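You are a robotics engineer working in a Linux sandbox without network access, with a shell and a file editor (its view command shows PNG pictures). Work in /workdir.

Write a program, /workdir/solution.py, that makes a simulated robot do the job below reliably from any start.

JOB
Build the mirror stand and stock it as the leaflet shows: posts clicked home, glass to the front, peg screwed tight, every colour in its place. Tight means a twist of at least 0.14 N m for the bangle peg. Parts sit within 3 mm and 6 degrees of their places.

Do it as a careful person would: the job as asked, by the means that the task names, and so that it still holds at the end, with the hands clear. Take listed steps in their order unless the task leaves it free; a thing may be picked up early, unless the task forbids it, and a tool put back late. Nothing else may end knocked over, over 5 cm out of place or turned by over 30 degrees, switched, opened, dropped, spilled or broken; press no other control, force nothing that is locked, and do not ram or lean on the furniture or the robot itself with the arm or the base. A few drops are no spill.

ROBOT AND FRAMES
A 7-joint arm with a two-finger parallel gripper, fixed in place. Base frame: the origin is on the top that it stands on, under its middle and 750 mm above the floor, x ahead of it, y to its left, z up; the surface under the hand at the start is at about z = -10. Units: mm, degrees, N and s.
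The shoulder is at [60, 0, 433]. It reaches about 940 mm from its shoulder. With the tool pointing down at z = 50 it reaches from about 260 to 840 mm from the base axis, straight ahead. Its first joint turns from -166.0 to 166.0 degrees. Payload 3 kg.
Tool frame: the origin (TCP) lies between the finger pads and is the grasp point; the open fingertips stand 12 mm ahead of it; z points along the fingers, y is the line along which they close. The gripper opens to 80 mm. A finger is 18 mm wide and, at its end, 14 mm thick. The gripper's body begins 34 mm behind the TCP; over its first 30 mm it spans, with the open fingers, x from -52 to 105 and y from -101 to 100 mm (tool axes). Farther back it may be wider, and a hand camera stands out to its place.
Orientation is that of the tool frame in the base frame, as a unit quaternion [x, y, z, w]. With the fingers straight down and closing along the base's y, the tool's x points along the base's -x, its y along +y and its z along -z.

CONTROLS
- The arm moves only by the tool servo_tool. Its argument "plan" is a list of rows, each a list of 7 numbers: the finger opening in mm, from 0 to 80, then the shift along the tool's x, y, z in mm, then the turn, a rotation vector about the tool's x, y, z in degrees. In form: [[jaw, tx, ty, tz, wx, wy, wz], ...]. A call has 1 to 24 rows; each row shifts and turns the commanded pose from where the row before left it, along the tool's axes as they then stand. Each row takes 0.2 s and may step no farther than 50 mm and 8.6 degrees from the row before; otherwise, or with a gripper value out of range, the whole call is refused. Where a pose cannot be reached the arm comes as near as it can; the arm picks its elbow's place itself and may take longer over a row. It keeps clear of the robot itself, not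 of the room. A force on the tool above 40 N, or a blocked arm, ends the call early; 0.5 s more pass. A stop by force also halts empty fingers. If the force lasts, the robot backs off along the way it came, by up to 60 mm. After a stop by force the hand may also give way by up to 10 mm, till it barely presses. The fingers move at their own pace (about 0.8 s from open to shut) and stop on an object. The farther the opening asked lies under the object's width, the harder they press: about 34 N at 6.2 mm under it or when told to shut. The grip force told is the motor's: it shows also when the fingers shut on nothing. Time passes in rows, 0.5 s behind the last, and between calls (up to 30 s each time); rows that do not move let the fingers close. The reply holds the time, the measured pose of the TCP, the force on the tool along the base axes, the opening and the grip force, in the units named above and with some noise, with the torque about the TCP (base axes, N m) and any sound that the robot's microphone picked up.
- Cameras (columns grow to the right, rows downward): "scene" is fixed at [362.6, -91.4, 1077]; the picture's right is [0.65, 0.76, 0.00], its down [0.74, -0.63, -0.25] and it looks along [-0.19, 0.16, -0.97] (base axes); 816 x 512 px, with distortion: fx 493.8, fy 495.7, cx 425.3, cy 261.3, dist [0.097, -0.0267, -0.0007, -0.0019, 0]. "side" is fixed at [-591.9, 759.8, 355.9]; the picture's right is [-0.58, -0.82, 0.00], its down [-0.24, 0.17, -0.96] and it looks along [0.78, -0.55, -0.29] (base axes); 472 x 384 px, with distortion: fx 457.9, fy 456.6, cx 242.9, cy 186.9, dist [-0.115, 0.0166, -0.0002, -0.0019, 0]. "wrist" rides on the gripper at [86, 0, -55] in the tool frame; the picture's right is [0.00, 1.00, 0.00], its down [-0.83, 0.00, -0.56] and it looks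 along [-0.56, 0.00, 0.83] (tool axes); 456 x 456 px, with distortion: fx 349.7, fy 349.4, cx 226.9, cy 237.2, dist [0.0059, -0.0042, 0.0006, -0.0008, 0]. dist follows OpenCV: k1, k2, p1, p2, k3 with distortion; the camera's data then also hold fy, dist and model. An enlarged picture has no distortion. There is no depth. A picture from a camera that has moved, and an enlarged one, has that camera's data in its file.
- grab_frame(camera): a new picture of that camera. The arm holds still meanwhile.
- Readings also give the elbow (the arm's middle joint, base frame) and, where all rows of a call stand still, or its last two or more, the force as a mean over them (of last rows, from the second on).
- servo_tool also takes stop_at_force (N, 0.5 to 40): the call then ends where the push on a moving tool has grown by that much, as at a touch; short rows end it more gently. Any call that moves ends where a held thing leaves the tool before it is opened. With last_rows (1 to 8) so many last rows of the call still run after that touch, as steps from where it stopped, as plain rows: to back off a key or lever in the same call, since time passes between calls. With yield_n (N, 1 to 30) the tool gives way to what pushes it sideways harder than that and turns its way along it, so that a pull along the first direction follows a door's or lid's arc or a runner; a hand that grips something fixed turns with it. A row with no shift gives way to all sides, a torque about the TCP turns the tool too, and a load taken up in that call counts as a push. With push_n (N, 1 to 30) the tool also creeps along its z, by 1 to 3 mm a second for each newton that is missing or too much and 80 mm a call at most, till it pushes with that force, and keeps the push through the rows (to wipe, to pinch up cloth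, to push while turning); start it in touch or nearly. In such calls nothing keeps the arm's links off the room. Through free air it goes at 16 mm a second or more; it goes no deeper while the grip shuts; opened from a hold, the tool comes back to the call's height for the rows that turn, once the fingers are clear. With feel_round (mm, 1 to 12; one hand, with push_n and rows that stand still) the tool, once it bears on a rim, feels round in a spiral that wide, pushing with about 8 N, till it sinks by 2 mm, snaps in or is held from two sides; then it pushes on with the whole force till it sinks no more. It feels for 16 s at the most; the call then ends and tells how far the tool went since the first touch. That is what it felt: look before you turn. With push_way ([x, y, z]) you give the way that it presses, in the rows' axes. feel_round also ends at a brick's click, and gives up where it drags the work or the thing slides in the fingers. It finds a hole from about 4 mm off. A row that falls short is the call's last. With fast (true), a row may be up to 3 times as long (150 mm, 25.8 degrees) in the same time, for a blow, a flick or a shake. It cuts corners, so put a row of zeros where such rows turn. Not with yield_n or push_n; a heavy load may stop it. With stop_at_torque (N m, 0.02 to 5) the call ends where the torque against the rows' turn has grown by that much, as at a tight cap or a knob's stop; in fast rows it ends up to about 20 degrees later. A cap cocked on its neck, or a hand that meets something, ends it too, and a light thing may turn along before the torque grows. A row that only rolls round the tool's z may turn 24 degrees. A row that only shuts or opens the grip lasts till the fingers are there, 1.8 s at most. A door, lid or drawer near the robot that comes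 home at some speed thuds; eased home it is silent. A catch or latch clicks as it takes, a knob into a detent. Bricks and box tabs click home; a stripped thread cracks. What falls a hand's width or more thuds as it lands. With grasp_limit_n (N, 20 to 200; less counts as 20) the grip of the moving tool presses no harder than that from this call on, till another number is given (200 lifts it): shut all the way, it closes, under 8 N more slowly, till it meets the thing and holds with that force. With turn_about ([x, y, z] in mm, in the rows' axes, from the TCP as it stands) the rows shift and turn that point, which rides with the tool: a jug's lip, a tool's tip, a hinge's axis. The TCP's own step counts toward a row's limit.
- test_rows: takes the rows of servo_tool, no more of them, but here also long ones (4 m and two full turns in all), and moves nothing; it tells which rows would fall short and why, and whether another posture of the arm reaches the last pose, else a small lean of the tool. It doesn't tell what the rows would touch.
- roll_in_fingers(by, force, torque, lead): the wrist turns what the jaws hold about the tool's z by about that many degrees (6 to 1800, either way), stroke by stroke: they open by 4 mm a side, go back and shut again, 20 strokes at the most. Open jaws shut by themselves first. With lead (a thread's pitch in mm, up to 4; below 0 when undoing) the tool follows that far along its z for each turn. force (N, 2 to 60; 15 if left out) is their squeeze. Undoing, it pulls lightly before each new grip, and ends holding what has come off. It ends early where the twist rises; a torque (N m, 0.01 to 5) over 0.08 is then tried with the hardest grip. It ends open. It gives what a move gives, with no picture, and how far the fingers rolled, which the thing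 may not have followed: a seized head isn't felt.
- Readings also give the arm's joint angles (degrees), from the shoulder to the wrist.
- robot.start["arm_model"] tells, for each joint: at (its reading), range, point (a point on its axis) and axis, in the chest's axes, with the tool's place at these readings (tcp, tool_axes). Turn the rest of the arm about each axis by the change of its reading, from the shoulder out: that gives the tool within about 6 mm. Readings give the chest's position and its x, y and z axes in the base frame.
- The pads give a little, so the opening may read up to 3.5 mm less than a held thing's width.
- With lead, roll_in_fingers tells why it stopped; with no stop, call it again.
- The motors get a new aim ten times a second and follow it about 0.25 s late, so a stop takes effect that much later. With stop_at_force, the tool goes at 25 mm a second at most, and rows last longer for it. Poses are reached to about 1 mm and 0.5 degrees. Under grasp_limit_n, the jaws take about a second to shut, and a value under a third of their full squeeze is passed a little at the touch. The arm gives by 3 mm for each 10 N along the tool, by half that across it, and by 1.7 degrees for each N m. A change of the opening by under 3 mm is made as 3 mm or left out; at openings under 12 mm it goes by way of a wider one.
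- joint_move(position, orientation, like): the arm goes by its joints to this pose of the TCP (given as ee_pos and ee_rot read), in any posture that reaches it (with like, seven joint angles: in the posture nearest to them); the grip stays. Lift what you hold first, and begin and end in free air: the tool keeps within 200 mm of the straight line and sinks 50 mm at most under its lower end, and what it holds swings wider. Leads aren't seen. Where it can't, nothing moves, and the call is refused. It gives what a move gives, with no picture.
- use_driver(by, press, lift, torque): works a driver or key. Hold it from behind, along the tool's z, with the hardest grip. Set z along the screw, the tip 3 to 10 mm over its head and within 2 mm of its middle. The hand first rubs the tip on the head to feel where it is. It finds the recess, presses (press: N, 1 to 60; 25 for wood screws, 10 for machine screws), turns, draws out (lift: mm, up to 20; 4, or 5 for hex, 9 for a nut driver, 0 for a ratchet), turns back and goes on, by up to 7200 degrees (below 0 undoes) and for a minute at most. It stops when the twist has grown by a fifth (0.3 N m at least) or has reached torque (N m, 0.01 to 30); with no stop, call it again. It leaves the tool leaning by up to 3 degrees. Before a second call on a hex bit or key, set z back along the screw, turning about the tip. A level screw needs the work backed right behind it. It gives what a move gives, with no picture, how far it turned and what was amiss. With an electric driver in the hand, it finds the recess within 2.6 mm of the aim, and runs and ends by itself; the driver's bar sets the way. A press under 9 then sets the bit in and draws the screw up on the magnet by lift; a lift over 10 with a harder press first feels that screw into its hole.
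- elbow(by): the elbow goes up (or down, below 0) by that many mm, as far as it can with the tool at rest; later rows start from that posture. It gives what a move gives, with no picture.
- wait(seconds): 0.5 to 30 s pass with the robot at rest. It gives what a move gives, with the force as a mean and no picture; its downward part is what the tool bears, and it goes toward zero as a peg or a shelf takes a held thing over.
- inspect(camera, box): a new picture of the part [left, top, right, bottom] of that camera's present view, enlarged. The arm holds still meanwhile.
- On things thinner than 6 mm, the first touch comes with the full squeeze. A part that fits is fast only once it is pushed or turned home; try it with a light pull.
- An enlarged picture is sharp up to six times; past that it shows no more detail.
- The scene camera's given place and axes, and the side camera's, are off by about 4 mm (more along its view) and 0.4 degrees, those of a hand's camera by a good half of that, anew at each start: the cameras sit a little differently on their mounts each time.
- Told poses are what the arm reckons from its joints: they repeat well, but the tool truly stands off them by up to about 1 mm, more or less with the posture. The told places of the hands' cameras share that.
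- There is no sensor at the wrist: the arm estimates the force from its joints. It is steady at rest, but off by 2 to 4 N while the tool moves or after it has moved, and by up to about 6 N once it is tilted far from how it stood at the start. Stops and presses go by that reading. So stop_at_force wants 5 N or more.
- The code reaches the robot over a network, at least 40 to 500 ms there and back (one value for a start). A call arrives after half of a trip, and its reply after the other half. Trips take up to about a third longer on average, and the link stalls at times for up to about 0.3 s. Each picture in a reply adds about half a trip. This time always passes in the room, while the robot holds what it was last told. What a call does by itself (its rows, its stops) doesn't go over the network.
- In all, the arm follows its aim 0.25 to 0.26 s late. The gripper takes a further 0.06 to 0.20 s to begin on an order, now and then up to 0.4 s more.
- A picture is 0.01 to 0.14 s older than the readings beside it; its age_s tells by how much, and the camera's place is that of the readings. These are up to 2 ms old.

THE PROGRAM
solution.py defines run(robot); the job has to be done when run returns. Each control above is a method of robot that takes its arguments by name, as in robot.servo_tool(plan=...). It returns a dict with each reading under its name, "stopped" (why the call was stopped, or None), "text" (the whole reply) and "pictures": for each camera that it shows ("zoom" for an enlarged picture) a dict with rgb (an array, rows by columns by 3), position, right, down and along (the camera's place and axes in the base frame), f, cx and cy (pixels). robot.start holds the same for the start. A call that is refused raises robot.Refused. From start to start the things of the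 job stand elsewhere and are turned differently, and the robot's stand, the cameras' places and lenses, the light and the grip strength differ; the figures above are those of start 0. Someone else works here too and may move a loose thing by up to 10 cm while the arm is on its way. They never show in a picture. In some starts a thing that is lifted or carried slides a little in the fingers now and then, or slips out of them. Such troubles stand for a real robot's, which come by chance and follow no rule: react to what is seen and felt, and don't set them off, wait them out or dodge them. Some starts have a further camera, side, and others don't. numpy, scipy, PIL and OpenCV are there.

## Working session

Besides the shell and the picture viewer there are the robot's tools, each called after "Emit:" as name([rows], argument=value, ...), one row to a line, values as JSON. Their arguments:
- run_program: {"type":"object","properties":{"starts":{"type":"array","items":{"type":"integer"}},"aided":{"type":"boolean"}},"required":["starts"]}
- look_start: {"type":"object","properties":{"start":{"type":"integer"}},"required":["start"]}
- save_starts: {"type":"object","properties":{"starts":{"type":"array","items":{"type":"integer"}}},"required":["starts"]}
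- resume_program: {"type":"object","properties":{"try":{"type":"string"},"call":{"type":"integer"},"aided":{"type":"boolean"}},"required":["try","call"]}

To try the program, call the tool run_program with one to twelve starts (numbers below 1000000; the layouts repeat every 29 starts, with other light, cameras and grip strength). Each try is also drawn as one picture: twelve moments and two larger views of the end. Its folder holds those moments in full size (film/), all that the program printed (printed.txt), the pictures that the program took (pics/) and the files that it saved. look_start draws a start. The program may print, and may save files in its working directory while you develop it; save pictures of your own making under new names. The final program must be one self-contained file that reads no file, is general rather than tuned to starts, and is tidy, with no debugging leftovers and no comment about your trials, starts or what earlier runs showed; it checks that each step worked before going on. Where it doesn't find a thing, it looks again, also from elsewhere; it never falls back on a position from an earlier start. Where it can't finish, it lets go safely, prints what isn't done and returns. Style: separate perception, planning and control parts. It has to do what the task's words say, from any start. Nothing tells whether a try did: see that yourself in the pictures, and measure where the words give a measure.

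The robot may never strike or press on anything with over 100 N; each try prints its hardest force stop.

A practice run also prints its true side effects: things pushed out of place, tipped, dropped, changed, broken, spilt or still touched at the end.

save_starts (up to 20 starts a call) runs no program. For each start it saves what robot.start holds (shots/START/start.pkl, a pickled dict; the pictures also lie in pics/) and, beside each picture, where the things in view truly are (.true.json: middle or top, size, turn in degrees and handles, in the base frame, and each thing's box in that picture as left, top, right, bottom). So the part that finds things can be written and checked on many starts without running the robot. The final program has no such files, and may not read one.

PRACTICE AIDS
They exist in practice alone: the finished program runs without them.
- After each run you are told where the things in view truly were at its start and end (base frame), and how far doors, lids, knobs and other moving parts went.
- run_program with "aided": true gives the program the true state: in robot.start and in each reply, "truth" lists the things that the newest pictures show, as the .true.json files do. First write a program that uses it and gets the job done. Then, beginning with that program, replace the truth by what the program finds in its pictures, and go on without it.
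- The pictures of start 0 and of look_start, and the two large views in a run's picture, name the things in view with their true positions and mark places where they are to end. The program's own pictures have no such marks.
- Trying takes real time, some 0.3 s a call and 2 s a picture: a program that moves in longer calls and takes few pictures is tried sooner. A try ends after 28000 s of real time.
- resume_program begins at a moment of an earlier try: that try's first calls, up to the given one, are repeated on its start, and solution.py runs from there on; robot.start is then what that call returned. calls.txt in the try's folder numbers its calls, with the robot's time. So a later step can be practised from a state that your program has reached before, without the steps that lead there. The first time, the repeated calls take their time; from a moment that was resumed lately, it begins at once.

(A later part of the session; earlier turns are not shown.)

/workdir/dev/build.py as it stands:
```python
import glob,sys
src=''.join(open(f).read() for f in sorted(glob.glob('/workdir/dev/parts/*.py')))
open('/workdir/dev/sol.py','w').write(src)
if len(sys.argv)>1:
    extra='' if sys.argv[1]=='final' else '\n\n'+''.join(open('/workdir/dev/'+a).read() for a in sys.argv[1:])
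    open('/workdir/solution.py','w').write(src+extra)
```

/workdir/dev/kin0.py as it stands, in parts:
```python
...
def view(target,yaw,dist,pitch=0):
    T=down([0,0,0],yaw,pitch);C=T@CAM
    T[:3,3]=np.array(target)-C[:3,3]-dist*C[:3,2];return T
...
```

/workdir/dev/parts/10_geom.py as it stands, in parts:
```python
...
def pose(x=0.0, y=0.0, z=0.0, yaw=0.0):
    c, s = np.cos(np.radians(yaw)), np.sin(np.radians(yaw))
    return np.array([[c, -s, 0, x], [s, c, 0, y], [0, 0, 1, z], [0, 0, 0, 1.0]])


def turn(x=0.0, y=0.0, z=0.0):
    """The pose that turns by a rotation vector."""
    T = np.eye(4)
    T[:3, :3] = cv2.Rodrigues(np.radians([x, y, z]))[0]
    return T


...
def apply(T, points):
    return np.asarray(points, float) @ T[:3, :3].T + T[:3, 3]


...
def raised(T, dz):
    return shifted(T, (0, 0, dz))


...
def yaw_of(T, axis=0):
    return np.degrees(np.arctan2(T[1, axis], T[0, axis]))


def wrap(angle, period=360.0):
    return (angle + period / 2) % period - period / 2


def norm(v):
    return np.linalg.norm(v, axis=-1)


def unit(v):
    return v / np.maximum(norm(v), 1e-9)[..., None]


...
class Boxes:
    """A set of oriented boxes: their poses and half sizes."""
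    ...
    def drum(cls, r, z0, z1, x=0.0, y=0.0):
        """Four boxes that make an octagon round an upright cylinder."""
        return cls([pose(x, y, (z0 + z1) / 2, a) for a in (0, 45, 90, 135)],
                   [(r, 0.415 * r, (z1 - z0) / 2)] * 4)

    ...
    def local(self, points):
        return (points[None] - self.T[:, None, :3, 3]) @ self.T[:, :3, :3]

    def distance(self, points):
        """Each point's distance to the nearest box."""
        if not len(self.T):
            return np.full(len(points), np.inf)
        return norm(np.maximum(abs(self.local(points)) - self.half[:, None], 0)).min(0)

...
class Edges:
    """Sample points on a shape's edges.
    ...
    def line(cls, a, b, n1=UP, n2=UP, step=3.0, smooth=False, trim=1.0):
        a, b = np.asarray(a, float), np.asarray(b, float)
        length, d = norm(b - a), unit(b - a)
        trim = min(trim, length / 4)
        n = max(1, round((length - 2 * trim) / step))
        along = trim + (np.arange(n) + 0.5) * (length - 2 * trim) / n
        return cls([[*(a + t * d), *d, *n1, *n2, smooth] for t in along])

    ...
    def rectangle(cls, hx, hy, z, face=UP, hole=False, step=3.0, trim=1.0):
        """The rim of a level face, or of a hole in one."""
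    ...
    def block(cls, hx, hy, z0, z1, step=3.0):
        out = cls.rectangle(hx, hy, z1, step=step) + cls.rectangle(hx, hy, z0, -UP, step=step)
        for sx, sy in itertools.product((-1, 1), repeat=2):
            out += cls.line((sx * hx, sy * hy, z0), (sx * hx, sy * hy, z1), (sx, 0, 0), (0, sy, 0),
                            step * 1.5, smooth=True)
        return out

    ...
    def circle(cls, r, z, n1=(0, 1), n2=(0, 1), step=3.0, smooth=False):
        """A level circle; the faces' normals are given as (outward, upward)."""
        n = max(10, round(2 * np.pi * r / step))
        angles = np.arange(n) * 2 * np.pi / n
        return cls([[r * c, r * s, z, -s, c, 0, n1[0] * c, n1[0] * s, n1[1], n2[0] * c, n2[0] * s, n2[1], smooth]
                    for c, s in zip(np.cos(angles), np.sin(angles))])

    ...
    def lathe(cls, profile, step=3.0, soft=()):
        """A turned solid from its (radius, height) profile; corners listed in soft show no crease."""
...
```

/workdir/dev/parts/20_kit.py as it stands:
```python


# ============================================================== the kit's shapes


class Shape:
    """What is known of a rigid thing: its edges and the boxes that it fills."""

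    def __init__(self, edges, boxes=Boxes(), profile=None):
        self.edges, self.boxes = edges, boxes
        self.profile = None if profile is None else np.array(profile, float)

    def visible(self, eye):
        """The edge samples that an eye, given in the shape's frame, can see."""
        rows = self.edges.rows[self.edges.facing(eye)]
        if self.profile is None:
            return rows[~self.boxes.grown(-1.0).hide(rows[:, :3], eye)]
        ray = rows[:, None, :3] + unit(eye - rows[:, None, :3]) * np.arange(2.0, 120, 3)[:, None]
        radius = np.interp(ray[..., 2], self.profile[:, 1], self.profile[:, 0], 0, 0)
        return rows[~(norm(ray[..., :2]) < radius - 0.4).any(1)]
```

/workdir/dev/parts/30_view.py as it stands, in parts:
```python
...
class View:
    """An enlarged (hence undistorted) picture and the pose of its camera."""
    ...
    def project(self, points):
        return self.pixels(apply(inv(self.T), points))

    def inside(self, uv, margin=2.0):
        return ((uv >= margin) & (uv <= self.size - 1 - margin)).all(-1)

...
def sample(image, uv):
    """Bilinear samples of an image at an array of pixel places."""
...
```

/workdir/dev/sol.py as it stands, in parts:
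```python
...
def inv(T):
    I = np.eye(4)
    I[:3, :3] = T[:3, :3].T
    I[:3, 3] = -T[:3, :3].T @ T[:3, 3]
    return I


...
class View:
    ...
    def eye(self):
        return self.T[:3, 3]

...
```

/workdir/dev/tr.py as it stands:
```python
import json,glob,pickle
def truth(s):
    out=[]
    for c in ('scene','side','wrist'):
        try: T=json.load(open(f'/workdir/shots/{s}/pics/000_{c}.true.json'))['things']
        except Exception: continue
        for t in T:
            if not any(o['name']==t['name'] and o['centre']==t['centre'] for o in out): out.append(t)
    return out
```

View /workdir/dev/v/a.png

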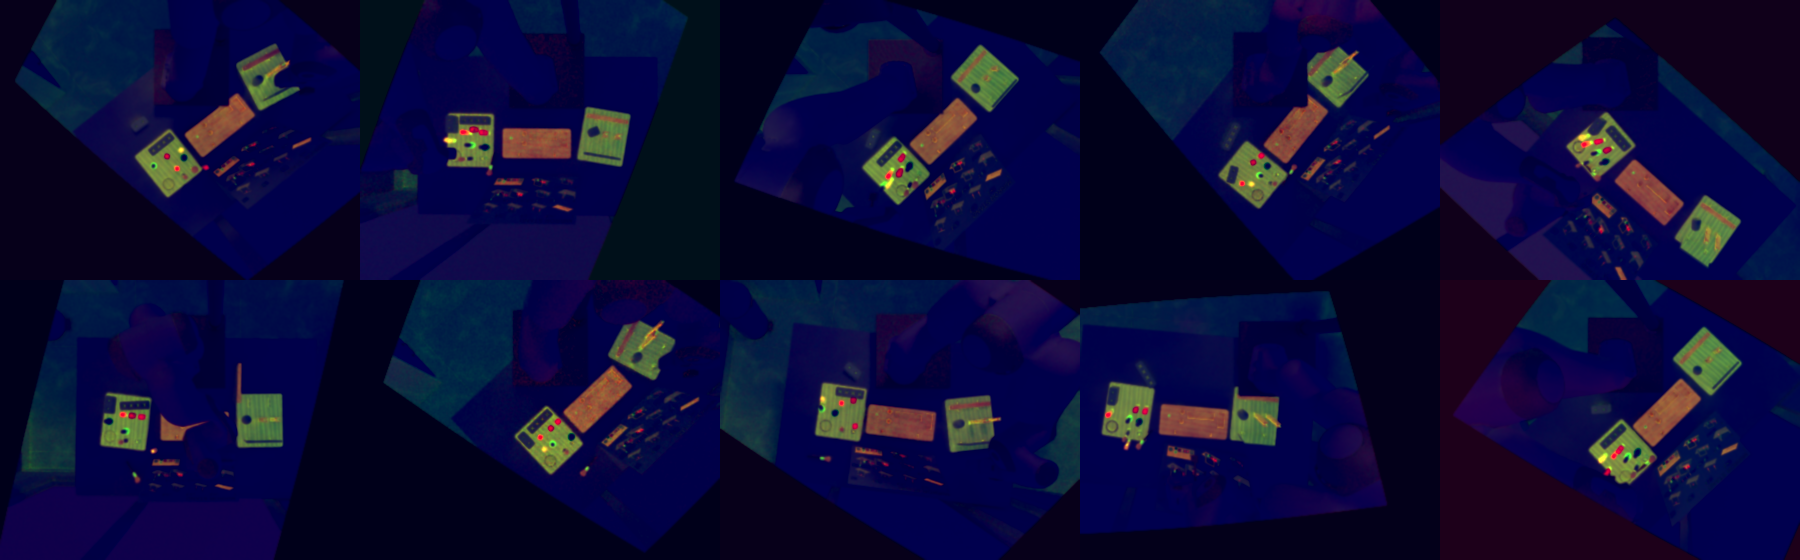

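View /workdir/dev/v/b.png

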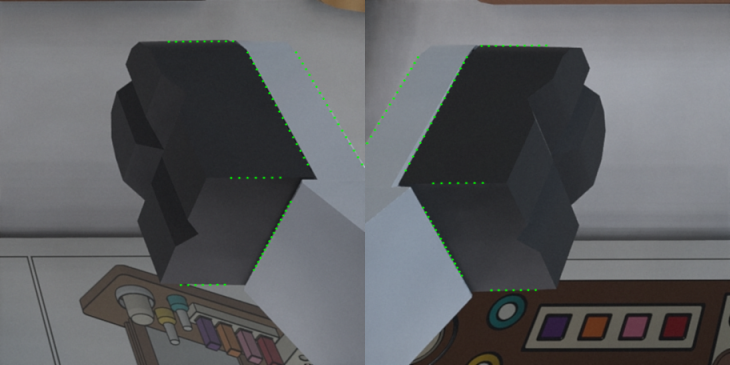

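```bash
cd /workdir/dev; cat >> parts/20_kit.py <<'E'

    @classmethod
    def turned(cls, profile, drums, step=3.0, soft=()):
        boxes = sum((Boxes.drum(*drum) for drum in drums), Boxes())
        return cls(Edges.lathe(profile, step, soft), boxes, profile)


# The board's frame lies in the middle of its top: x to the right, y to the back.
BOARD_THICKNESS = 21.0
MORTISES = ((-88, 55), (88, 55))
STUD = (125, -25)
STUD_HEIGHT = 13.0
HOLDER_POCKET = (-135, -22)
RACK_POCKET = (-32, -35)
WELLS = {"teal nail polish": (62, -48), "yellow nail polish": (62, 0)}
POCKET_DEPTH = 12.0
SOCKETS = {"red lipstick": -49.5, "pink lipstick": -16.5, "orange lipstick": 16.5, "purple lipstick": 49.5}
SOCKET_DEPTH = 24.0
BRUSH_HOLES = {"black powder brush": 20, "white blusher brush": -20}
BRUSH_HOLE_DEPTH = 40.0
TENON, POST_TOP, PIN_TOP = 12.0, 138.0, 148.0
CHAMFER = 0.7

# A tray's frame lies in the middle of its floor, turned about like the board's.
TRAY_HALF = (115, 135)
TRAY_FLOOR, TRAY_RIM = 6.0, 4.0
POST_STANDS = ((0, -5), (-60, -5))
MIRROR_STAND = (0, 95)
RAIL_STAND = (0, -90, 8)
BRUSH_STANDS = {"black powder brush": (-75, 90), "white blusher brush": (-20, 90)}
BRUSH_STAND_HEIGHT = 32.0

# The leaflet's frame lies in the middle of its lower edge, z up along the sheet.
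LEAFLET_LEAN = 30.0
LEAFLET_SIZE = (420, 297)


def board_shape():
    edges = Edges.rectangle(170, 75, 0, trim=14, step=6)
    holes = Edges.rectangle(68.3, 18.35, 0, hole=True).at(pose(*RACK_POCKET))
    holes += Edges.rectangle(18.35, 40.3, 0, hole=True).at(pose(*HOLDER_POCKET))
    for xy in MORTISES:
        holes += Edges.rectangle(6.15, 9.15, 0, hole=True, step=1.5).at(pose(*xy))
    for xy in WELLS.values():
        holes += Edges.circle(14.3, 0, step=2.5).at(pose(*xy))
    boxes = Boxes.spans((-170, 170, -75, 75, -BOARD_THICKNESS, 0)) + Boxes.drum(4, 0, STUD_HEIGHT, *STUD)
    return Shape(edges + holes.at(pose(z=-CHAMFER)), boxes)


def tray_shape(fittings):
    x, y = TRAY_HALF
    edges = Edges.rectangle(x - 0.3, y - 0.3, TRAY_RIM, trim=14, step=6)
    spans = [(-x, x, -y, y, -TRAY_FLOOR, 0)]
    for s in (-1, 1):
        spans += [(s * x, s * (x - 4.5), -y + 4, y - 4, 0, TRAY_RIM), (-x + 4, x - 4, s * y, s * (y - 4.5), 0, TRAY_RIM)]
    spans += [(cx - hx, cx + hx, cy - hy, cy + hy, 0, h) for cx, cy, hx, hy, h in fittings]
    return Shape(edges, Boxes.spans(*spans))


def leaflet_shape():
    w, h = LEAFLET_SIZE[0] / 2, LEAFLET_SIZE[1]
    front = (0, -1, 0)
    corners = [(-w, 0, 0), (w, 0, 0), (w, 0, h), (-w, 0, h), (-w, 0, 0)]
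    edges = sum((Edges.line(a, b, front, front, 8) for a, b in zip(corners, corners[1:])), Edges())
    return Shape(edges, Boxes.spans((-w, w, 0, 6, 0, h), (-w + 30, w - 30, 0, 130, 0, h - 60)))


def post_shape():
    edges = Edges.lathe([(3.5, POST_TOP - 2), (3.5, PIN_TOP - 3.5), (2.1, PIN_TOP)], 1.5)
    edges += Edges.block(5.8, 8.8, 0, TENON - 1)
    boxes = Boxes.spans((-5.5, 5.5, -8.5, 8.5, 0, POST_TOP - 2), (-3.5, 3.5, -3.5, 3.5, POST_TOP - 4, PIN_TOP))
    for s in (-1, 1):
        edges += Edges.block(10.75, 3.55, TENON + 0.2, POST_TOP - 0.2, 2.5).at(pose(y=s * 7.2))
        boxes += Boxes.spans((-11, 11, s * 3.4, s * 11, TENON, POST_TOP))
    return Shape(edges, boxes)


def block_shape(hx, hy, h, rounding, step, extra=Edges()):
    """A block whose rounded edges show a little inside its size."""
    edges = Edges.block(hx - rounding, hy - rounding, rounding, h - rounding, step)
    return Shape(edges + extra, Boxes.spans((-hx, hx, -hy, hy, 0, h)))


def copies(edges, places):
    return sum((edges.at(pose(*xy)) for xy in places), Edges())


def bangle_shape():
    edges = Edges.circle(28.4, 16, step=2.5) + Edges.circle(27.1, 16, step=2.5)
    boxes = Boxes([pose(yaw=a) @ pose(28, 0, 8) for a in range(0, 360, 30)], [(2, 8, 8)] * 12)
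    return Shape(edges, boxes)


def brush_shape(head, tip):
    profile = [(4.5, 0), (6, 3), (6.6, 71), (7.1, 89), (head, 111), (tip, 123)]
    drums = [(6.7, 0, 91), ((7 + head) / 2, 91, 102), (head - 1, 102, 117), (tip, 117, 123)]
    return Shape.turned(profile, drums, 2.5, soft=(1,))


def peg_shape():
    shape = Shape.turned([(20, 0), (20, 40), (17, 48), (10, 52)], [(20, 0, 47), (14, 47, 52)], soft=(1, 2, 3))
    shape.edges += Edges.circle(5, 0, (0, -1), (0, -1), 2)
    return shape


def finger_marks():
    """The edges of the open fingers' pads, in the tool's frame."""
    x, tip, heel, side = 8.8, 9.55, -5.4, (1, 0, 0)
    edges = Edges()
    for s in (-1, 1):
        for a, b in (((x, 41, tip), (x, 49, tip)), ((x, 41, heel), (x, 47, heel)), ((-x, 41, heel), (-x, 47, heel)),
                     ((x, 49.15, 9), (x, 49.15, -5)), ((-7, 48.2, heel), (6, 48.2, heel))):
            edges += Edges.line(np.multiply(a, (1, s, 1)), np.multiply(b, (1, s, 1)), side, side, 0.4, trim=0.5)
    return Shape(edges)


BOARD = board_shape()
PARTS_TRAY = tray_shape([(*xy, 15, 15, 24) for xy in POST_STANDS]
                        + [(x, MIRROR_STAND[1], 9, 12, 32) for x in (-55, 55)]
                        + [(x, RAIL_STAND[1], 5, 25, RAIL_STAND[2]) for x in (-50, 50)])
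STOCK_TRAY = tray_shape([(*xy, 11, 11, BRUSH_STAND_HEIGHT) for xy in BRUSH_STANDS.values()])
LEAFLET = leaflet_shape()
FINGER_MARKS = finger_marks()

DOWN = np.diag([-1.0, 1.0, -1.0, 1.0])
PAD_MIDDLE = 3.0  # the pads' two grooves cross this far ahead of the TCP


class Grasp:
    """A way to hold a thing: the tool's pose in the thing's frame, the width there and a cost."""

    def __init__(self, point, yaw, lean, width, cost):
        self.T = pose(*point, yaw) @ DOWN @ turn(y=lean) @ pose(z=-PAD_MIDDLE)
        self.width, self.lean, self.cost = width, lean, cost


def grasps(points, yaws, leans, width):
    """Grasps at points (x, y, z, cost), closing across the given yaws, leaning either way."""
    return [Grasp(p[:3], yaw, lean, width, p[3] + abs(lean) / 30)
            for p in points for yaw in yaws for lean in {s * a for a in leans for s in (1, -1)}]


class Kind:
    """A sort of loose part.  Its frame lies in the middle of its foot as it stands in place."""

    def __init__(self, shape, height, symmetry, ways_to_hold):
        self.shape, self.height, self.grasps = shape, height, ways_to_hold
        self.round = symmetry == 0
        self.turns = range(0, 360, symmetry or 15)
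        self.middle = np.array([0, 0, height / 2])


HALVES, QUARTERS, ALL_ROUND = (0, 180), (0, 90, 180, 270), range(0, 360, 15)
LEANS = (0, 10, 20, 30, 40, 50)

POST = Kind(post_shape(), PIN_TOP, 180, grasps([(0, 0, 122, 0)], QUARTERS, LEANS, 22))
MIRROR = Kind(block_shape(82, 3, 124, 0.1, 4), 124, 360,
              grasps([(x, 0, z, abs(x) / 10 + (z - 102) / 30) for x in (0, -15, 15, -30, 30) for z in (102, 113)],
                     HALVES, (0, 10, 20, 25, 30, 35), 6))
RAIL = Kind(block_shape(102, 11, 12, 0.35, 5, copies(Edges.circle(3.7, 12, step=1.2), [(-88, 0), (88, 0)])), 12, 180,
            grasps([(x, 0, z, abs(x) / 15 + (z - 6) / 10) for x in (0, -25, 25, -70, 70, -92, 92) for z in (6, 10.5)],
                   HALVES, LEANS + (60,), 22))
PEG = Kind(peg_shape(), 52, 0, grasps([(0, 0, 30, 0)], ALL_ROUND, (0, 35, 40, 45, 50), 39))
HOLDER = Kind(block_shape(18, 40, 45, 0.45, 3, copies(Edges.circle(6.9, 45 - CHAMFER, step=1.5), [(0, -20), (0, 20)])),
              45, 180, grasps([(0, y, 35, abs(y) / 15) for y in (0, -15, 15, -28, 28)], (90, 270), LEANS, 36))
RACK = Kind(block_shape(68, 18, 28, 0.45, 4, copies(Edges.rectangle(9.8, 9.8, 28 - CHAMFER, hole=True),
                                                    [(x, 0) for x in SOCKETS.values()])),
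            28, 180, grasps([(x, 0, 23, abs(x) / 20) for x in (0, -20, 20, -40, 40, -56, 56)], HALVES, LEANS, 36))
LIPSTICK = Kind(block_shape(9.5, 9.5, 72, 0.45, 2.5, Edges.rectangle(9.4, 9.4, 24, step=2.5, trim=2)), 72, 90,
                grasps([(0, 0, 62, 0)], QUARTERS, LEANS, 19))
POLISH = Kind(Shape.turned([(13.9, 0), (13.9, 29), (8.1, 36), (7.1, 66)], [(14, 0, 34), (8, 34, 66)], 2.5), 66, 0,
              grasps([(0, 0, 55, 0)], ALL_ROUND, (0, 45), 14))
BANGLE = Kind(bangle_shape(), 16, 0, grasps([(0, 0, 13, 0)], ALL_ROUND, (0, 15, 30), 60))
BRUSH_BY_FERRULE = grasps([(0, 0, 80, 0), (0, 0, 65, 0.3), (0, 0, 52, 0.6)], ALL_ROUND, (45, 90), 13)
POWDER_BRUSH = Kind(brush_shape(16, 10.6), 123, 0, grasps([(0, 0, 111, 0)], ALL_ROUND, (0,), 30) + BRUSH_BY_FERRULE)
BLUSHER_BRUSH = Kind(brush_shape(11, 7.5), 123, 0, grasps([(0, 0, 111, 0)], ALL_ROUND, (0,), 20) + BRUSH_BY_FERRULE)

KINDS = {"first post": POST, "second post": POST, "mirror": MIRROR, "top rail": RAIL, "bangle peg": PEG,
         "brush holder": HOLDER, "lipstick rack": RACK, **dict.fromkeys(SOCKETS, LIPSTICK),
         **dict.fromkeys(WELLS, POLISH), "bangle": BANGLE,
         "black powder brush": POWDER_BRUSH, "white blusher brush": BLUSHER_BRUSH}


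class Part:
    def __init__(self, name):
        self.name, self.kind = name, KINDS[name]
        self.T = None  # where it is, if known and not in the hand
        self.placed = False

    @property
    def middle(self):
        return apply(self.T, self.kind.middle)


class World:
    """Where everything is, as far as it has been seen."""

    def __init__(self):
        self.board = self.parts_tray = self.stock_tray = self.leaflet = None
        self.parts = {name: Part(name) for name in KINDS}

    @property
    def table(self):
        return self.board[2, 3] - BOARD_THICKNESS

    def fixtures(self):
        if self.board is None:
            return Boxes()
        return (Boxes.spans((-1500, 1500, -1500, 1500, self.table - 100, self.table)) + BOARD.boxes.at(self.board)
                + PARTS_TRAY.boxes.at(self.parts_tray) + STOCK_TRAY.boxes.at(self.stock_tray)
                + LEAFLET.boxes.at(self.leaflet))

    def obstacles(self, *but):
        known = [p for p in self.parts.values() if p.T is not None and p not in but]
        return sum((p.kind.shape.boxes.at(p.T) for p in known), self.fixtures())
E
cat > parts/32_layout.py <<'E'


def log_colour(rgb):
    """Log brightness, log of red over green and log of green over blue."""
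    log = np.log(rgb + 4.0)
    return np.stack([log.mean(-1), log[..., 0] - log[..., 1], log[..., 1] - log[..., 2]], -1)


def ramp(value, zero, one):
    return np.clip((value - zero) / (one - zero), 0, 1)


class TableMap:
    """The colours of the table top as the scene camera sees them, to find the board and the trays."""

    CELL = 5.0
    CORNER = np.array([-600.0, -1100.0])

    def __init__(self):
        self.grid = self.CORNER + self.CELL * np.dstack(np.meshgrid(np.arange(350), np.arange(440)))
        self.walnut = self.bamboo = np.zeros(self.grid.shape[:2], np.float32)

    def add(self, view):
        uv = view.project(np.dstack([self.grid, np.full(self.grid.shape[:2], 8.0)]))
        seen = view.inside(uv)
        colour = log_colour(sample(cv2.GaussianBlur(view.rgb, (0, 0), 1.2), uv))
        light, red, yellow = np.moveaxis(colour - np.median(colour[seen], 0), 2, 0)
        seen = seen * ramp(light, -1.6, -1.2)
        walnut = seen * ramp(red, 0.15, 0.25) * ramp(yellow, 0.0, 0.1) * ramp(yellow - red, 0.1, 0.02)
        bamboo = seen * ramp(red, 0.08, 0.15) * ramp(yellow, 0.2, 0.3) * ramp(yellow - red, 0.02, 0.1)
        self.walnut = np.maximum(self.walnut, walnut).astype(np.float32)
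        self.bamboo = np.maximum(self.bamboo, bamboo).astype(np.float32)

    def _rectangle(self, likeness, half, yaws, near=None):
        """The pose of the rectangle that the colour fills best, and how well it does."""
        cells = self.CELL * np.dstack(np.meshgrid(np.arange(-44, 45), np.arange(-44, 45)))
        best = (-np.inf, None)
        for yaw in yaws:
            outside = (abs(cells @ pose(yaw=yaw)[:2, :2]) - half).max(2)
            body = ramp(outside, 2.5, -2.5)
            kernel = (body - (1 - body) * (outside < 15)) / body.sum()
            score = cv2.filter2D(likeness, -1, kernel.astype(np.float32), borderType=cv2.BORDER_CONSTANT)
            if near is not None:
                score[norm(self.grid - near[:2]) > 200] = -1
            at = np.unravel_index(score.argmax(), score.shape)
            if score[at] > best[0]:
                best = (score[at], pose(*self.grid[at], 0, yaw))
        return best

    def layout(self):
        """The rough poses of the board and the two trays, and how well the worst of them shows."""
        shown, board = self._rectangle(self.walnut, (170, 75), np.arange(0, 180, 2.0))
        if apply(inv(board), (0, 0, 0))[1] > 0:  # its front faces the robot
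            board = board @ pose(yaw=180)
        poses = [raised(board, BOARD_THICKNESS - 5)]
        for side in (-1, 1):
            score, tray = self._rectangle(self.bamboo, TRAY_HALF, yaw_of(board) + np.arange(-40, 41, 2.0),
                                          apply(board, (side * 330, 0, 0)))
            poses.append(raised(tray, TRAY_FLOOR - 5))
            shown = min(shown, score / 0.8)
        return poses, shown
E
cat > parts/50_plan.py <<'E'


# ====================================================================== planning

SHOULDER = np.array([60.0, 0.0, 433.0])
ARM_LINKS = ((0, 0, 0), (0, -90, 0), (0, 90, 316), (82.5, 90, 0), (-82.5, -90, 384), (0, 90, 0), (88, 90, 0))
JOINT_SIGN = np.array([1, 1, 1, -1, 1, -1, 1.0])
JOINT_ZERO = np.array([0, 0, 0, 0, 0, 180, 0.0])
JOINT_RANGE = np.array([(-164, 164), (-99, 99), (-164, 164), (6, 174), (-164, 164), (-33, 179), (-209, 119.0)])
STRAIGHT_ELBOW = 27.0
ARM_BALLS = np.array([  # link, place on it, radius
    (1, 0, -150, 0, 62), (1, 0, 0, 70, 60), (0, 0, -70, 0, 60), (2, 0, 0, -80, 60), (2, 82, 55, 0, 56),
    (3, 0, 0, 55, 56), (3, -82, 80, 0, 58), (4, 0, 0, -220, 58), (4, 0, 50, -170, 45), (4, 0, 85, -110, 35),
    (4, 0, 90, -55, 38), (4, 0, 82, 0, 50), (4, 0, 35, 0, 50), (4, 0, -8, 0, 52), (5, 45, 0, 0, 48),
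    (5, 88, 40, 0, 50), (5, 88, -15, 0, 50)], float)
FOREARM = slice(7, None)
STAND = Boxes.spans((-192, 152, -125, 223, 66, 100)) + Boxes.drum(115, -20, 66) + Boxes.drum(28, 100, 1300, -159, 179)
TRUNK = Boxes.spans((-95, 110, -95, 95, 100, 130)) + Boxes.drum(72, 100, 500, 60, 0)
CAMERA = pose(84.9, -0.8, -54.4) @ turn(y=-34.21) @ pose(yaw=90)  # the wrist camera as told, in the tool's frame
PALM = (Boxes.spans((-14, 14, -101, 100, -40, -34), (-20, 20, -102, 101, -60, -38), (-24, 24, -104, 102, -100, -60),
                    (-53, -24, -15, 15, -100, -50), (-32, 32, -105, 92, -135, -98))
        + Boxes.drum(45, -165, -98)
        + Boxes([pose(92, 0, -62) @ turn(y=-34.2), pose(55, 0, -83) @ turn(y=-24)], [(14, 14, 13), (36, 5, 6)]))


def finger_boxes(opening, closed=None):
    """The fingers at an opening, or all that they sweep from there to a narrower one."""
    inner, outer = (opening if closed is None else closed) / 2, opening / 2
    spans = []
    for s in (-1, 1):
        spans += [(-6.5, 6.5, s * inner, s * (outer + 14), 9, 12), (-9, 9, s * inner, s * (outer + 14), -7, 9.5),
                  (-10, 10, s * (inner + 8), s * (outer + 21), -18, -7),
                  (-11, 11, s * (inner + 8), s * (outer + 28), -34, -18)]
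    return Boxes.spans(*spans)


def arm_frames(q):
    """The frames of the seven links and of the tool, for rows of joint angles."""
    angle = np.radians(np.atleast_2d(q) * JOINT_SIGN + JOINT_ZERO)
    T, frames = pose(*SHOULDER), []
    spin = np.tile(np.eye(4), (len(angle), 1, 1))
    for (a, alpha, d), c, s in zip(ARM_LINKS, np.cos(angle).T, np.sin(angle).T):
        spin[:, 0, 0], spin[:, 0, 1], spin[:, 1, 0], spin[:, 1, 1], spin[:, 2, 3] = c, -s, s, c, d
        T = T @ (pose(a) @ turn(x=alpha)) @ spin
        frames.append(T)
    return np.stack(frames + [T @ pose(0, 0, 207, 180)], 1)


def solve_joints(targets, seeds, steps=14):
    """Joint angles near the seeds that reach the tool poses; NaN where none are found."""
    q = np.array(np.broadcast_to(seeds, (len(targets), 7)), float)
    lost = np.isnan(q).any(1)
    q[lost] = JOINT_RANGE.mean(1)
    low, high = JOINT_RANGE[:, 0] + 2, JOINT_RANGE[:, 1] - 2
    low[3] = STRAIGHT_ELBOW + 8
    free = np.ones_like(q)
    for _ in range(steps):
        F = arm_frames(q)
        twist_left = Rotation.from_matrix(targets[:, :3, :3] @ F[:, 7, :3, :3].transpose(0, 2, 1)).as_rotvec()
        error = np.hstack([targets[:, :3, 3] - F[:, 7, :3, 3], 250 * twist_left])
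        if norm(error).max() < 0.1:
            break
        axes = F[:, :7, :3, 2] * JOINT_SIGN[:, None]
        Jt = np.concatenate([np.cross(axes, F[:, 7:, :3, 3] - F[:, :7, :3, 3]), 250 * axes], 2)
        W = Jt * free[..., None]
        dq = np.degrees(W @ np.linalg.solve(Jt.transpose(0, 2, 1) @ W + 60 * np.eye(6), error[..., None]))[..., 0]
        wanted = q + dq / np.maximum(abs(dq).max(1, keepdims=True) / 25, 1)
        q = np.clip(wanted, low, high)
        free = np.where(q == wanted, 1.0, 0.01)
    q[lost | (norm(error) > 0.5)] = np.nan
    return q


def posture_cost(q):
    """Grows as joints near their ends, the arm stretches or the elbow swings out."""
    room = np.minimum(q - JOINT_RANGE[:, 0], JOINT_RANGE[:, 1] - q)
    cost = (ramp(room, np.array([25, 20, 25, 10, 25, 20, 30]), 0) ** 2).sum(-1) * 2.5
    cost += 3 * ramp(q[..., 3] - STRAIGHT_ELBOW, 40, 5) ** 2 + (q[..., 2] / 90) ** 2 + (q[..., 4] / 150) ** 2
    return np.nan_to_num(cost, nan=np.inf)


def box_clearance(moving, poses, fixed, enough=30.0):
    """The least gap between boxes carried to each pose and fixed boxes; below 0 they overlap."""
    poses = np.asarray(poses).reshape(-1, 4, 4)
    gaps = np.full(len(poses), enough)
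    for T, half in zip(moving.T, moving.half):
        A = poses @ T
        near = norm(np.maximum(abs(fixed.local(A[:, :3, 3])) - fixed.half[:, None], 0)) - norm(half) < gaps
        j, i = np.nonzero(near & (gaps > -5))
        Ra = A[i, :3, :3].transpose(0, 2, 1)
        R, t = Ra @ fixed.T[j, :3, :3], (Ra @ (fixed.T[j, :3, 3] - A[i, :3, 3])[..., None])[..., 0]
        other = fixed.half[j]
        gap = np.maximum((abs(t) - half - (abs(R) * other[:, None]).sum(2)).max(1),
                         (abs((t[..., None] * R).sum(1)) - other - (abs(R) * half[:, None]).sum(1)).max(1))
        k = gap < gaps[i]
        axes = unit(np.cross(np.eye(3)[None, :, None], R[k].transpose(0, 2, 1)[:, None]).reshape(-1, 9, 3) + 1e-7)
        across = abs((axes * t[k, None]).sum(2)) - abs(axes) @ half - (abs(axes @ R[k]) * other[k, None]).sum(2)
        np.minimum.at(gaps, i[k], np.maximum(gap[k], across.max(1)))
    return gaps


def arm_clearance(q, obstacles):
    """The least gap of the arm's links to the obstacles, and of links and hand to the robot's own stand."""
    q = np.atleast_2d(q)
    F = arm_frames(np.nan_to_num(q))
    links = F[:, ARM_BALLS[:, 0].astype(int)]
    balls = (links[..., :3, :3] @ ARM_BALLS[:, 1:4, None])[..., 0] + links[..., :3, 3]

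    def gap(boxes, which):
        return (boxes.distance(balls[:, which].reshape(-1, 3)).reshape(len(q), -1) - ARM_BALLS[which, 4]).min(1)

    hand = box_clearance(PALM, F[:, 7], STAND + TRUNK, 60.0)
    least = np.minimum.reduce([gap(STAND, slice(None)), gap(obstacles + TRUNK, FOREARM), hand])
    return np.where(np.isnan(q).any(1), -1.0, least)


def postures(targets, obstacles, least_gap=8.0):
    """The best posture for each tool pose, and its cost (infinite where there is none)."""
    targets = np.asarray(targets).reshape(-1, 4, 4)
    best, cost = np.full((len(targets), 7), np.nan), np.full(len(targets), np.inf)
    wrist = targets[:, :3, 3] - 207 * targets[:, :3, 2] - SHOULDER
    heading, far = np.degrees(np.arctan2(wrist[:, 1], wrist[:, 0])), ramp(norm(wrist), 300, 800)
    for swing in (0, 45, -45):
        k = np.flatnonzero((cost > 0.6) & (norm(wrist) < 810))
        if not len(k):
            break
        seeds = np.array([-swing, 5, swing, 150, 0, 25, 0.0]) + far[k, None] * (swing / 2, 45, 0, -85, 0, 35, 0)
        seeds[:, 0] += heading[k]
        D = arm_frames(seeds)[:, 7, :3, :3].transpose(0, 2, 1) @ targets[k, :3, :3]
        seeds[:, 6] = wrap(np.degrees(np.arctan2(D[:, 1, 0] - D[:, 0, 1], D[:, 0, 0] + D[:, 1, 1])) + 45) - 45
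        q = solve_joints(targets[k], seeds, 22)
        gap = arm_clearance(q, obstacles)
        trial = np.where(gap > least_gap, posture_cost(q) + 2 * ramp(gap, 45, least_gap) ** 2, np.inf)
        better = trial < cost[k]
        best[k[better]], cost[k[better]] = q[better], trial[better]
    return best, cost
E
cat > lay.py <<'E'
from vis import *
from tr import truth
def undist(p):
    K=np.array([[p['f'],0,p['cx']],[0,p['fy'],p['cy']],[0,0,1]]);K2=K.copy();K2[1,1]=p['f']
    return View({**p,'rgb':cv2.undistort(p['rgb'],K,np.array(p['dist']),None,K2)})
if __name__=='__main__':
  import os
  out={}
  for s in sorted(map(int,os.listdir('../shots'))):
    P=pickle.load(open(f'../shots/{s}/start.pkl','rb'))['pictures']
    m=TableMap();m.add(undist(P['scene']));poses,sh=m.layout();s0=sh
    if sh<.8: m.add(undist(P['side']));poses,sh=m.layout()
    mir=[t for t in truth(s) if t['name']=='mirror'][0]
    B=poses[0];out[s]=poses
    print(s,round(s0,2),round(sh,2),apply(inv(poses[1]),mir['centre'])[:2].round(),round(wrap(mir['yaw']-yaw_of(poses[1]))),[((inv(B)@T)[:2,3].round().tolist(),round(yaw_of(inv(B)@T))) for T in poses[1:]],inv(B)[:2,3].round(),round(yaw_of(B)))
  pickle.dump(out,open('lay.pkl','wb'))
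E
python3 build.py; time python3 lay.py
```

```text
0 0.51 0.87 [  8. 103.] 0 [([-350.0, -50.0], -10), ([322.0, -10.0], 2)] [  19. -300.] -52
1 0.85 0.85 [-9. 95.] -1 [([-348.0, -50.0], -10), ([337.0, -7.0], 0)] [ -12. -305.] -48
2 0.51 0.7 [ 0. 89.] 2 [([-335.0, -30.0], -12), ([340.0, -20.0], -2)] [ -20. -310.] -90
3 0.85 0.85 [-2. 90.] 0 [([-335.0, -45.0], 4), ([308.0, -26.0], 0)] [ -22. -333.] -46
4 0.71 0.77 [-17.  99.] 0 [([-336.0, -27.0], -2), ([311.0, -20.0], 0)] [ -72. -295.] -40
5 0.61 0.77 [-1. 87.] 0 [([-350.0, -52.0], 6), ([329.0, -14.0], -8)] [ 482. -319.] -132
6 0.75 0.89 [-2. 97.] 0 [([-306.0, -26.0], -4), ([314.0, -20.0], -6)] [ 458. -314.] -132
7 0.24 0.88 [ 3. 90.] -2 [([-329.0, -32.0], 4), ([336.0, -13.0], -6)] [  71. -323.] -92
8 0.4 0.9 [-3. 85.] 0 [([-357.0, -58.0], -6), ([320.0, -6.0], 2)] [ -21. -319.] -88
9 0.91 0.91 [-9. 95.] 0 [([-310.0, -33.0], 4), ([311.0, -24.0], 0)] [ 478. -312.] -128
10 0.74 0.86 [-15.  50.] 3 [([-350.0, -3.0], -2), ([309.0, -36.0], 0)] [-161. -310.] -88
11 0.66 0.75 [ 2. 43.] -2 [([-355.0, 10.0], 22), ([319.0, -12.0], 2)] [  78. -332.] -48
12 0.54 0.9 [-0. 92.] 1 [([-336.0, -27.0], 4), ([321.0, -25.0], 0)] [  61. -314.] -130
13 0.71 0.76 [ 3. 46.] -1 [([-316.0, 9.0], 8), ([321.0, -24.0], 0)] [-204. -307.] -92
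14 0.16 0.31 [-3. 97.] 1 [([-345.0, -40.0], 2), ([325.0, -10.0], -2)] [-350. -360.] 0
15 0.42 0.65 [-2. 46.] 4 [([-340.0, 3.0], -6), ([316.0, -24.0], 2)] [-109. -324.] -92
16 0.81 0.81 [-10.  99.] 0 [([-349.0, -46.0], -4), ([309.0, -27.0], -2)] [ -32. -314.] -86
17 0.34 0.91 [-1. 97.] 0 [([-358.0, -38.0], 12), ([293.0, -14.0], -2)] [  27. -304.] -96
18 0.91 0.91 [-6. 96.] 0 [([-316.0, -34.0], 6), ([309.0, -21.0], 0)] [ 500. -288.] -178
19 0.51 0.75 [-1. 86.] 4 [([-347.0, 1.0], -8), ([319.0, -23.0], 0)] [  -9. -304.] -46
20 0.21 0.76 [-8. 99.] -1 [([-328.0, -45.0], 2), ([322.0, -12.0], 2)] [ -83. -302.] -46
21 0.68 0.83 [-4. 90.] 0 [([-357.0, -48.0], 24), ([350.0, -12.0], 8)] [-121. -326.] -88
22 0.71 0.82 [-6. 68.] -1 [([-299.0, -31.0], 0), ([333.0, -27.0], -6)] [-313. -328.] -94
23 0.68 0.87 [ 5. 93.] 0 [([-354.0, -40.0], -10), ([319.0, -27.0], -4)] [-114. -338.] -86
24 0.82 0.82 [ 1. 90.] 1 [([-315.0, -56.0], -4), ([314.0, -15.0], 0)] [ -20. -335.] -50
25 0.45 0.86 [-0. 89.] 0 [([-333.0, -31.0], -6), ([311.0, -20.0], 2)] [ -14. -325.] -40
26 0.41 0.85 [ 2. 86.] -1 [([-360.0, -33.0], 6), ([293.0, -31.0], -2)] [ -50. -337.] -84
27 0.14 0.82 [-12.  97.] 2 [([-327.0, -46.0], 10), ([314.0, -24.0], 0)] [ -60. -318.] -40
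28 0.85 0.85 [-1. 86.] 0 [([-325.0, -41.0], 2), ([301.0, -5.0], 0)] [ -15. -347.] -46
29 0.86 0.86 [-3. 87.] -1 [([-343.0, -36.0], -10), ([312.0, -7.0], 0)] [ -93. -306.] -96
30 0.25 0.75 [-10.  88.] 1 [([-344.0, -53.0], -12), ([344.0, -14.0], 0)] [  -8. -316.] -48
31 0.75 0.9 [-5. 93.] 2 [([-334.0, -47.0], -10), ([335.0, -8.0], 0)] [ -14. -311.] -92
32 0.53 0.8 [-1. 97.] 0 [([-332.0, -48.0], 4), ([312.0, -23.0], 0)] [ -19. -329.] -46
33 0.75 0.81 [-1. 87.] 1 [([-333.0, -15.0], -4), ([319.0, -24.0], 0)] [ -57. -301.] -84
34 0.34 0.85 [-1. 98.] -1 [([-340.0, -56.0], 6), ([339.0, -29.0], -8)] [  36. -268.] -86
35 0.77 0.9 [-3. 94.] 1 [([-311.0, -29.0], -4), ([310.0, -16.0], -4)] [  59. -312.] -88
36 0.17 0.88 [-2. 93.] -1 [([-325.0, -34.0], 2), ([336.0, -26.0], -6)] [ -33. -329.] -46
37 0.49 0.9 [ 2. 90.] 0 [([-357.0, -63.0], -6), ([320.0, -11.0], 4)] [ -16. -320.] -88
38 0.7 0.7 [-11.  55.] 0 [([-309.0, 6.0], 4), ([318.0, -25.0], 0)] [-120. -309.] -38
39 0.53 0.74 [-10.  94.] 2 [([-348.0, -58.0], 0), ([321.0, -23.0], 0)] [ -48. -317.] -44
real	1m39.908s
user	1m39.735s
sys	0m0.483s
```

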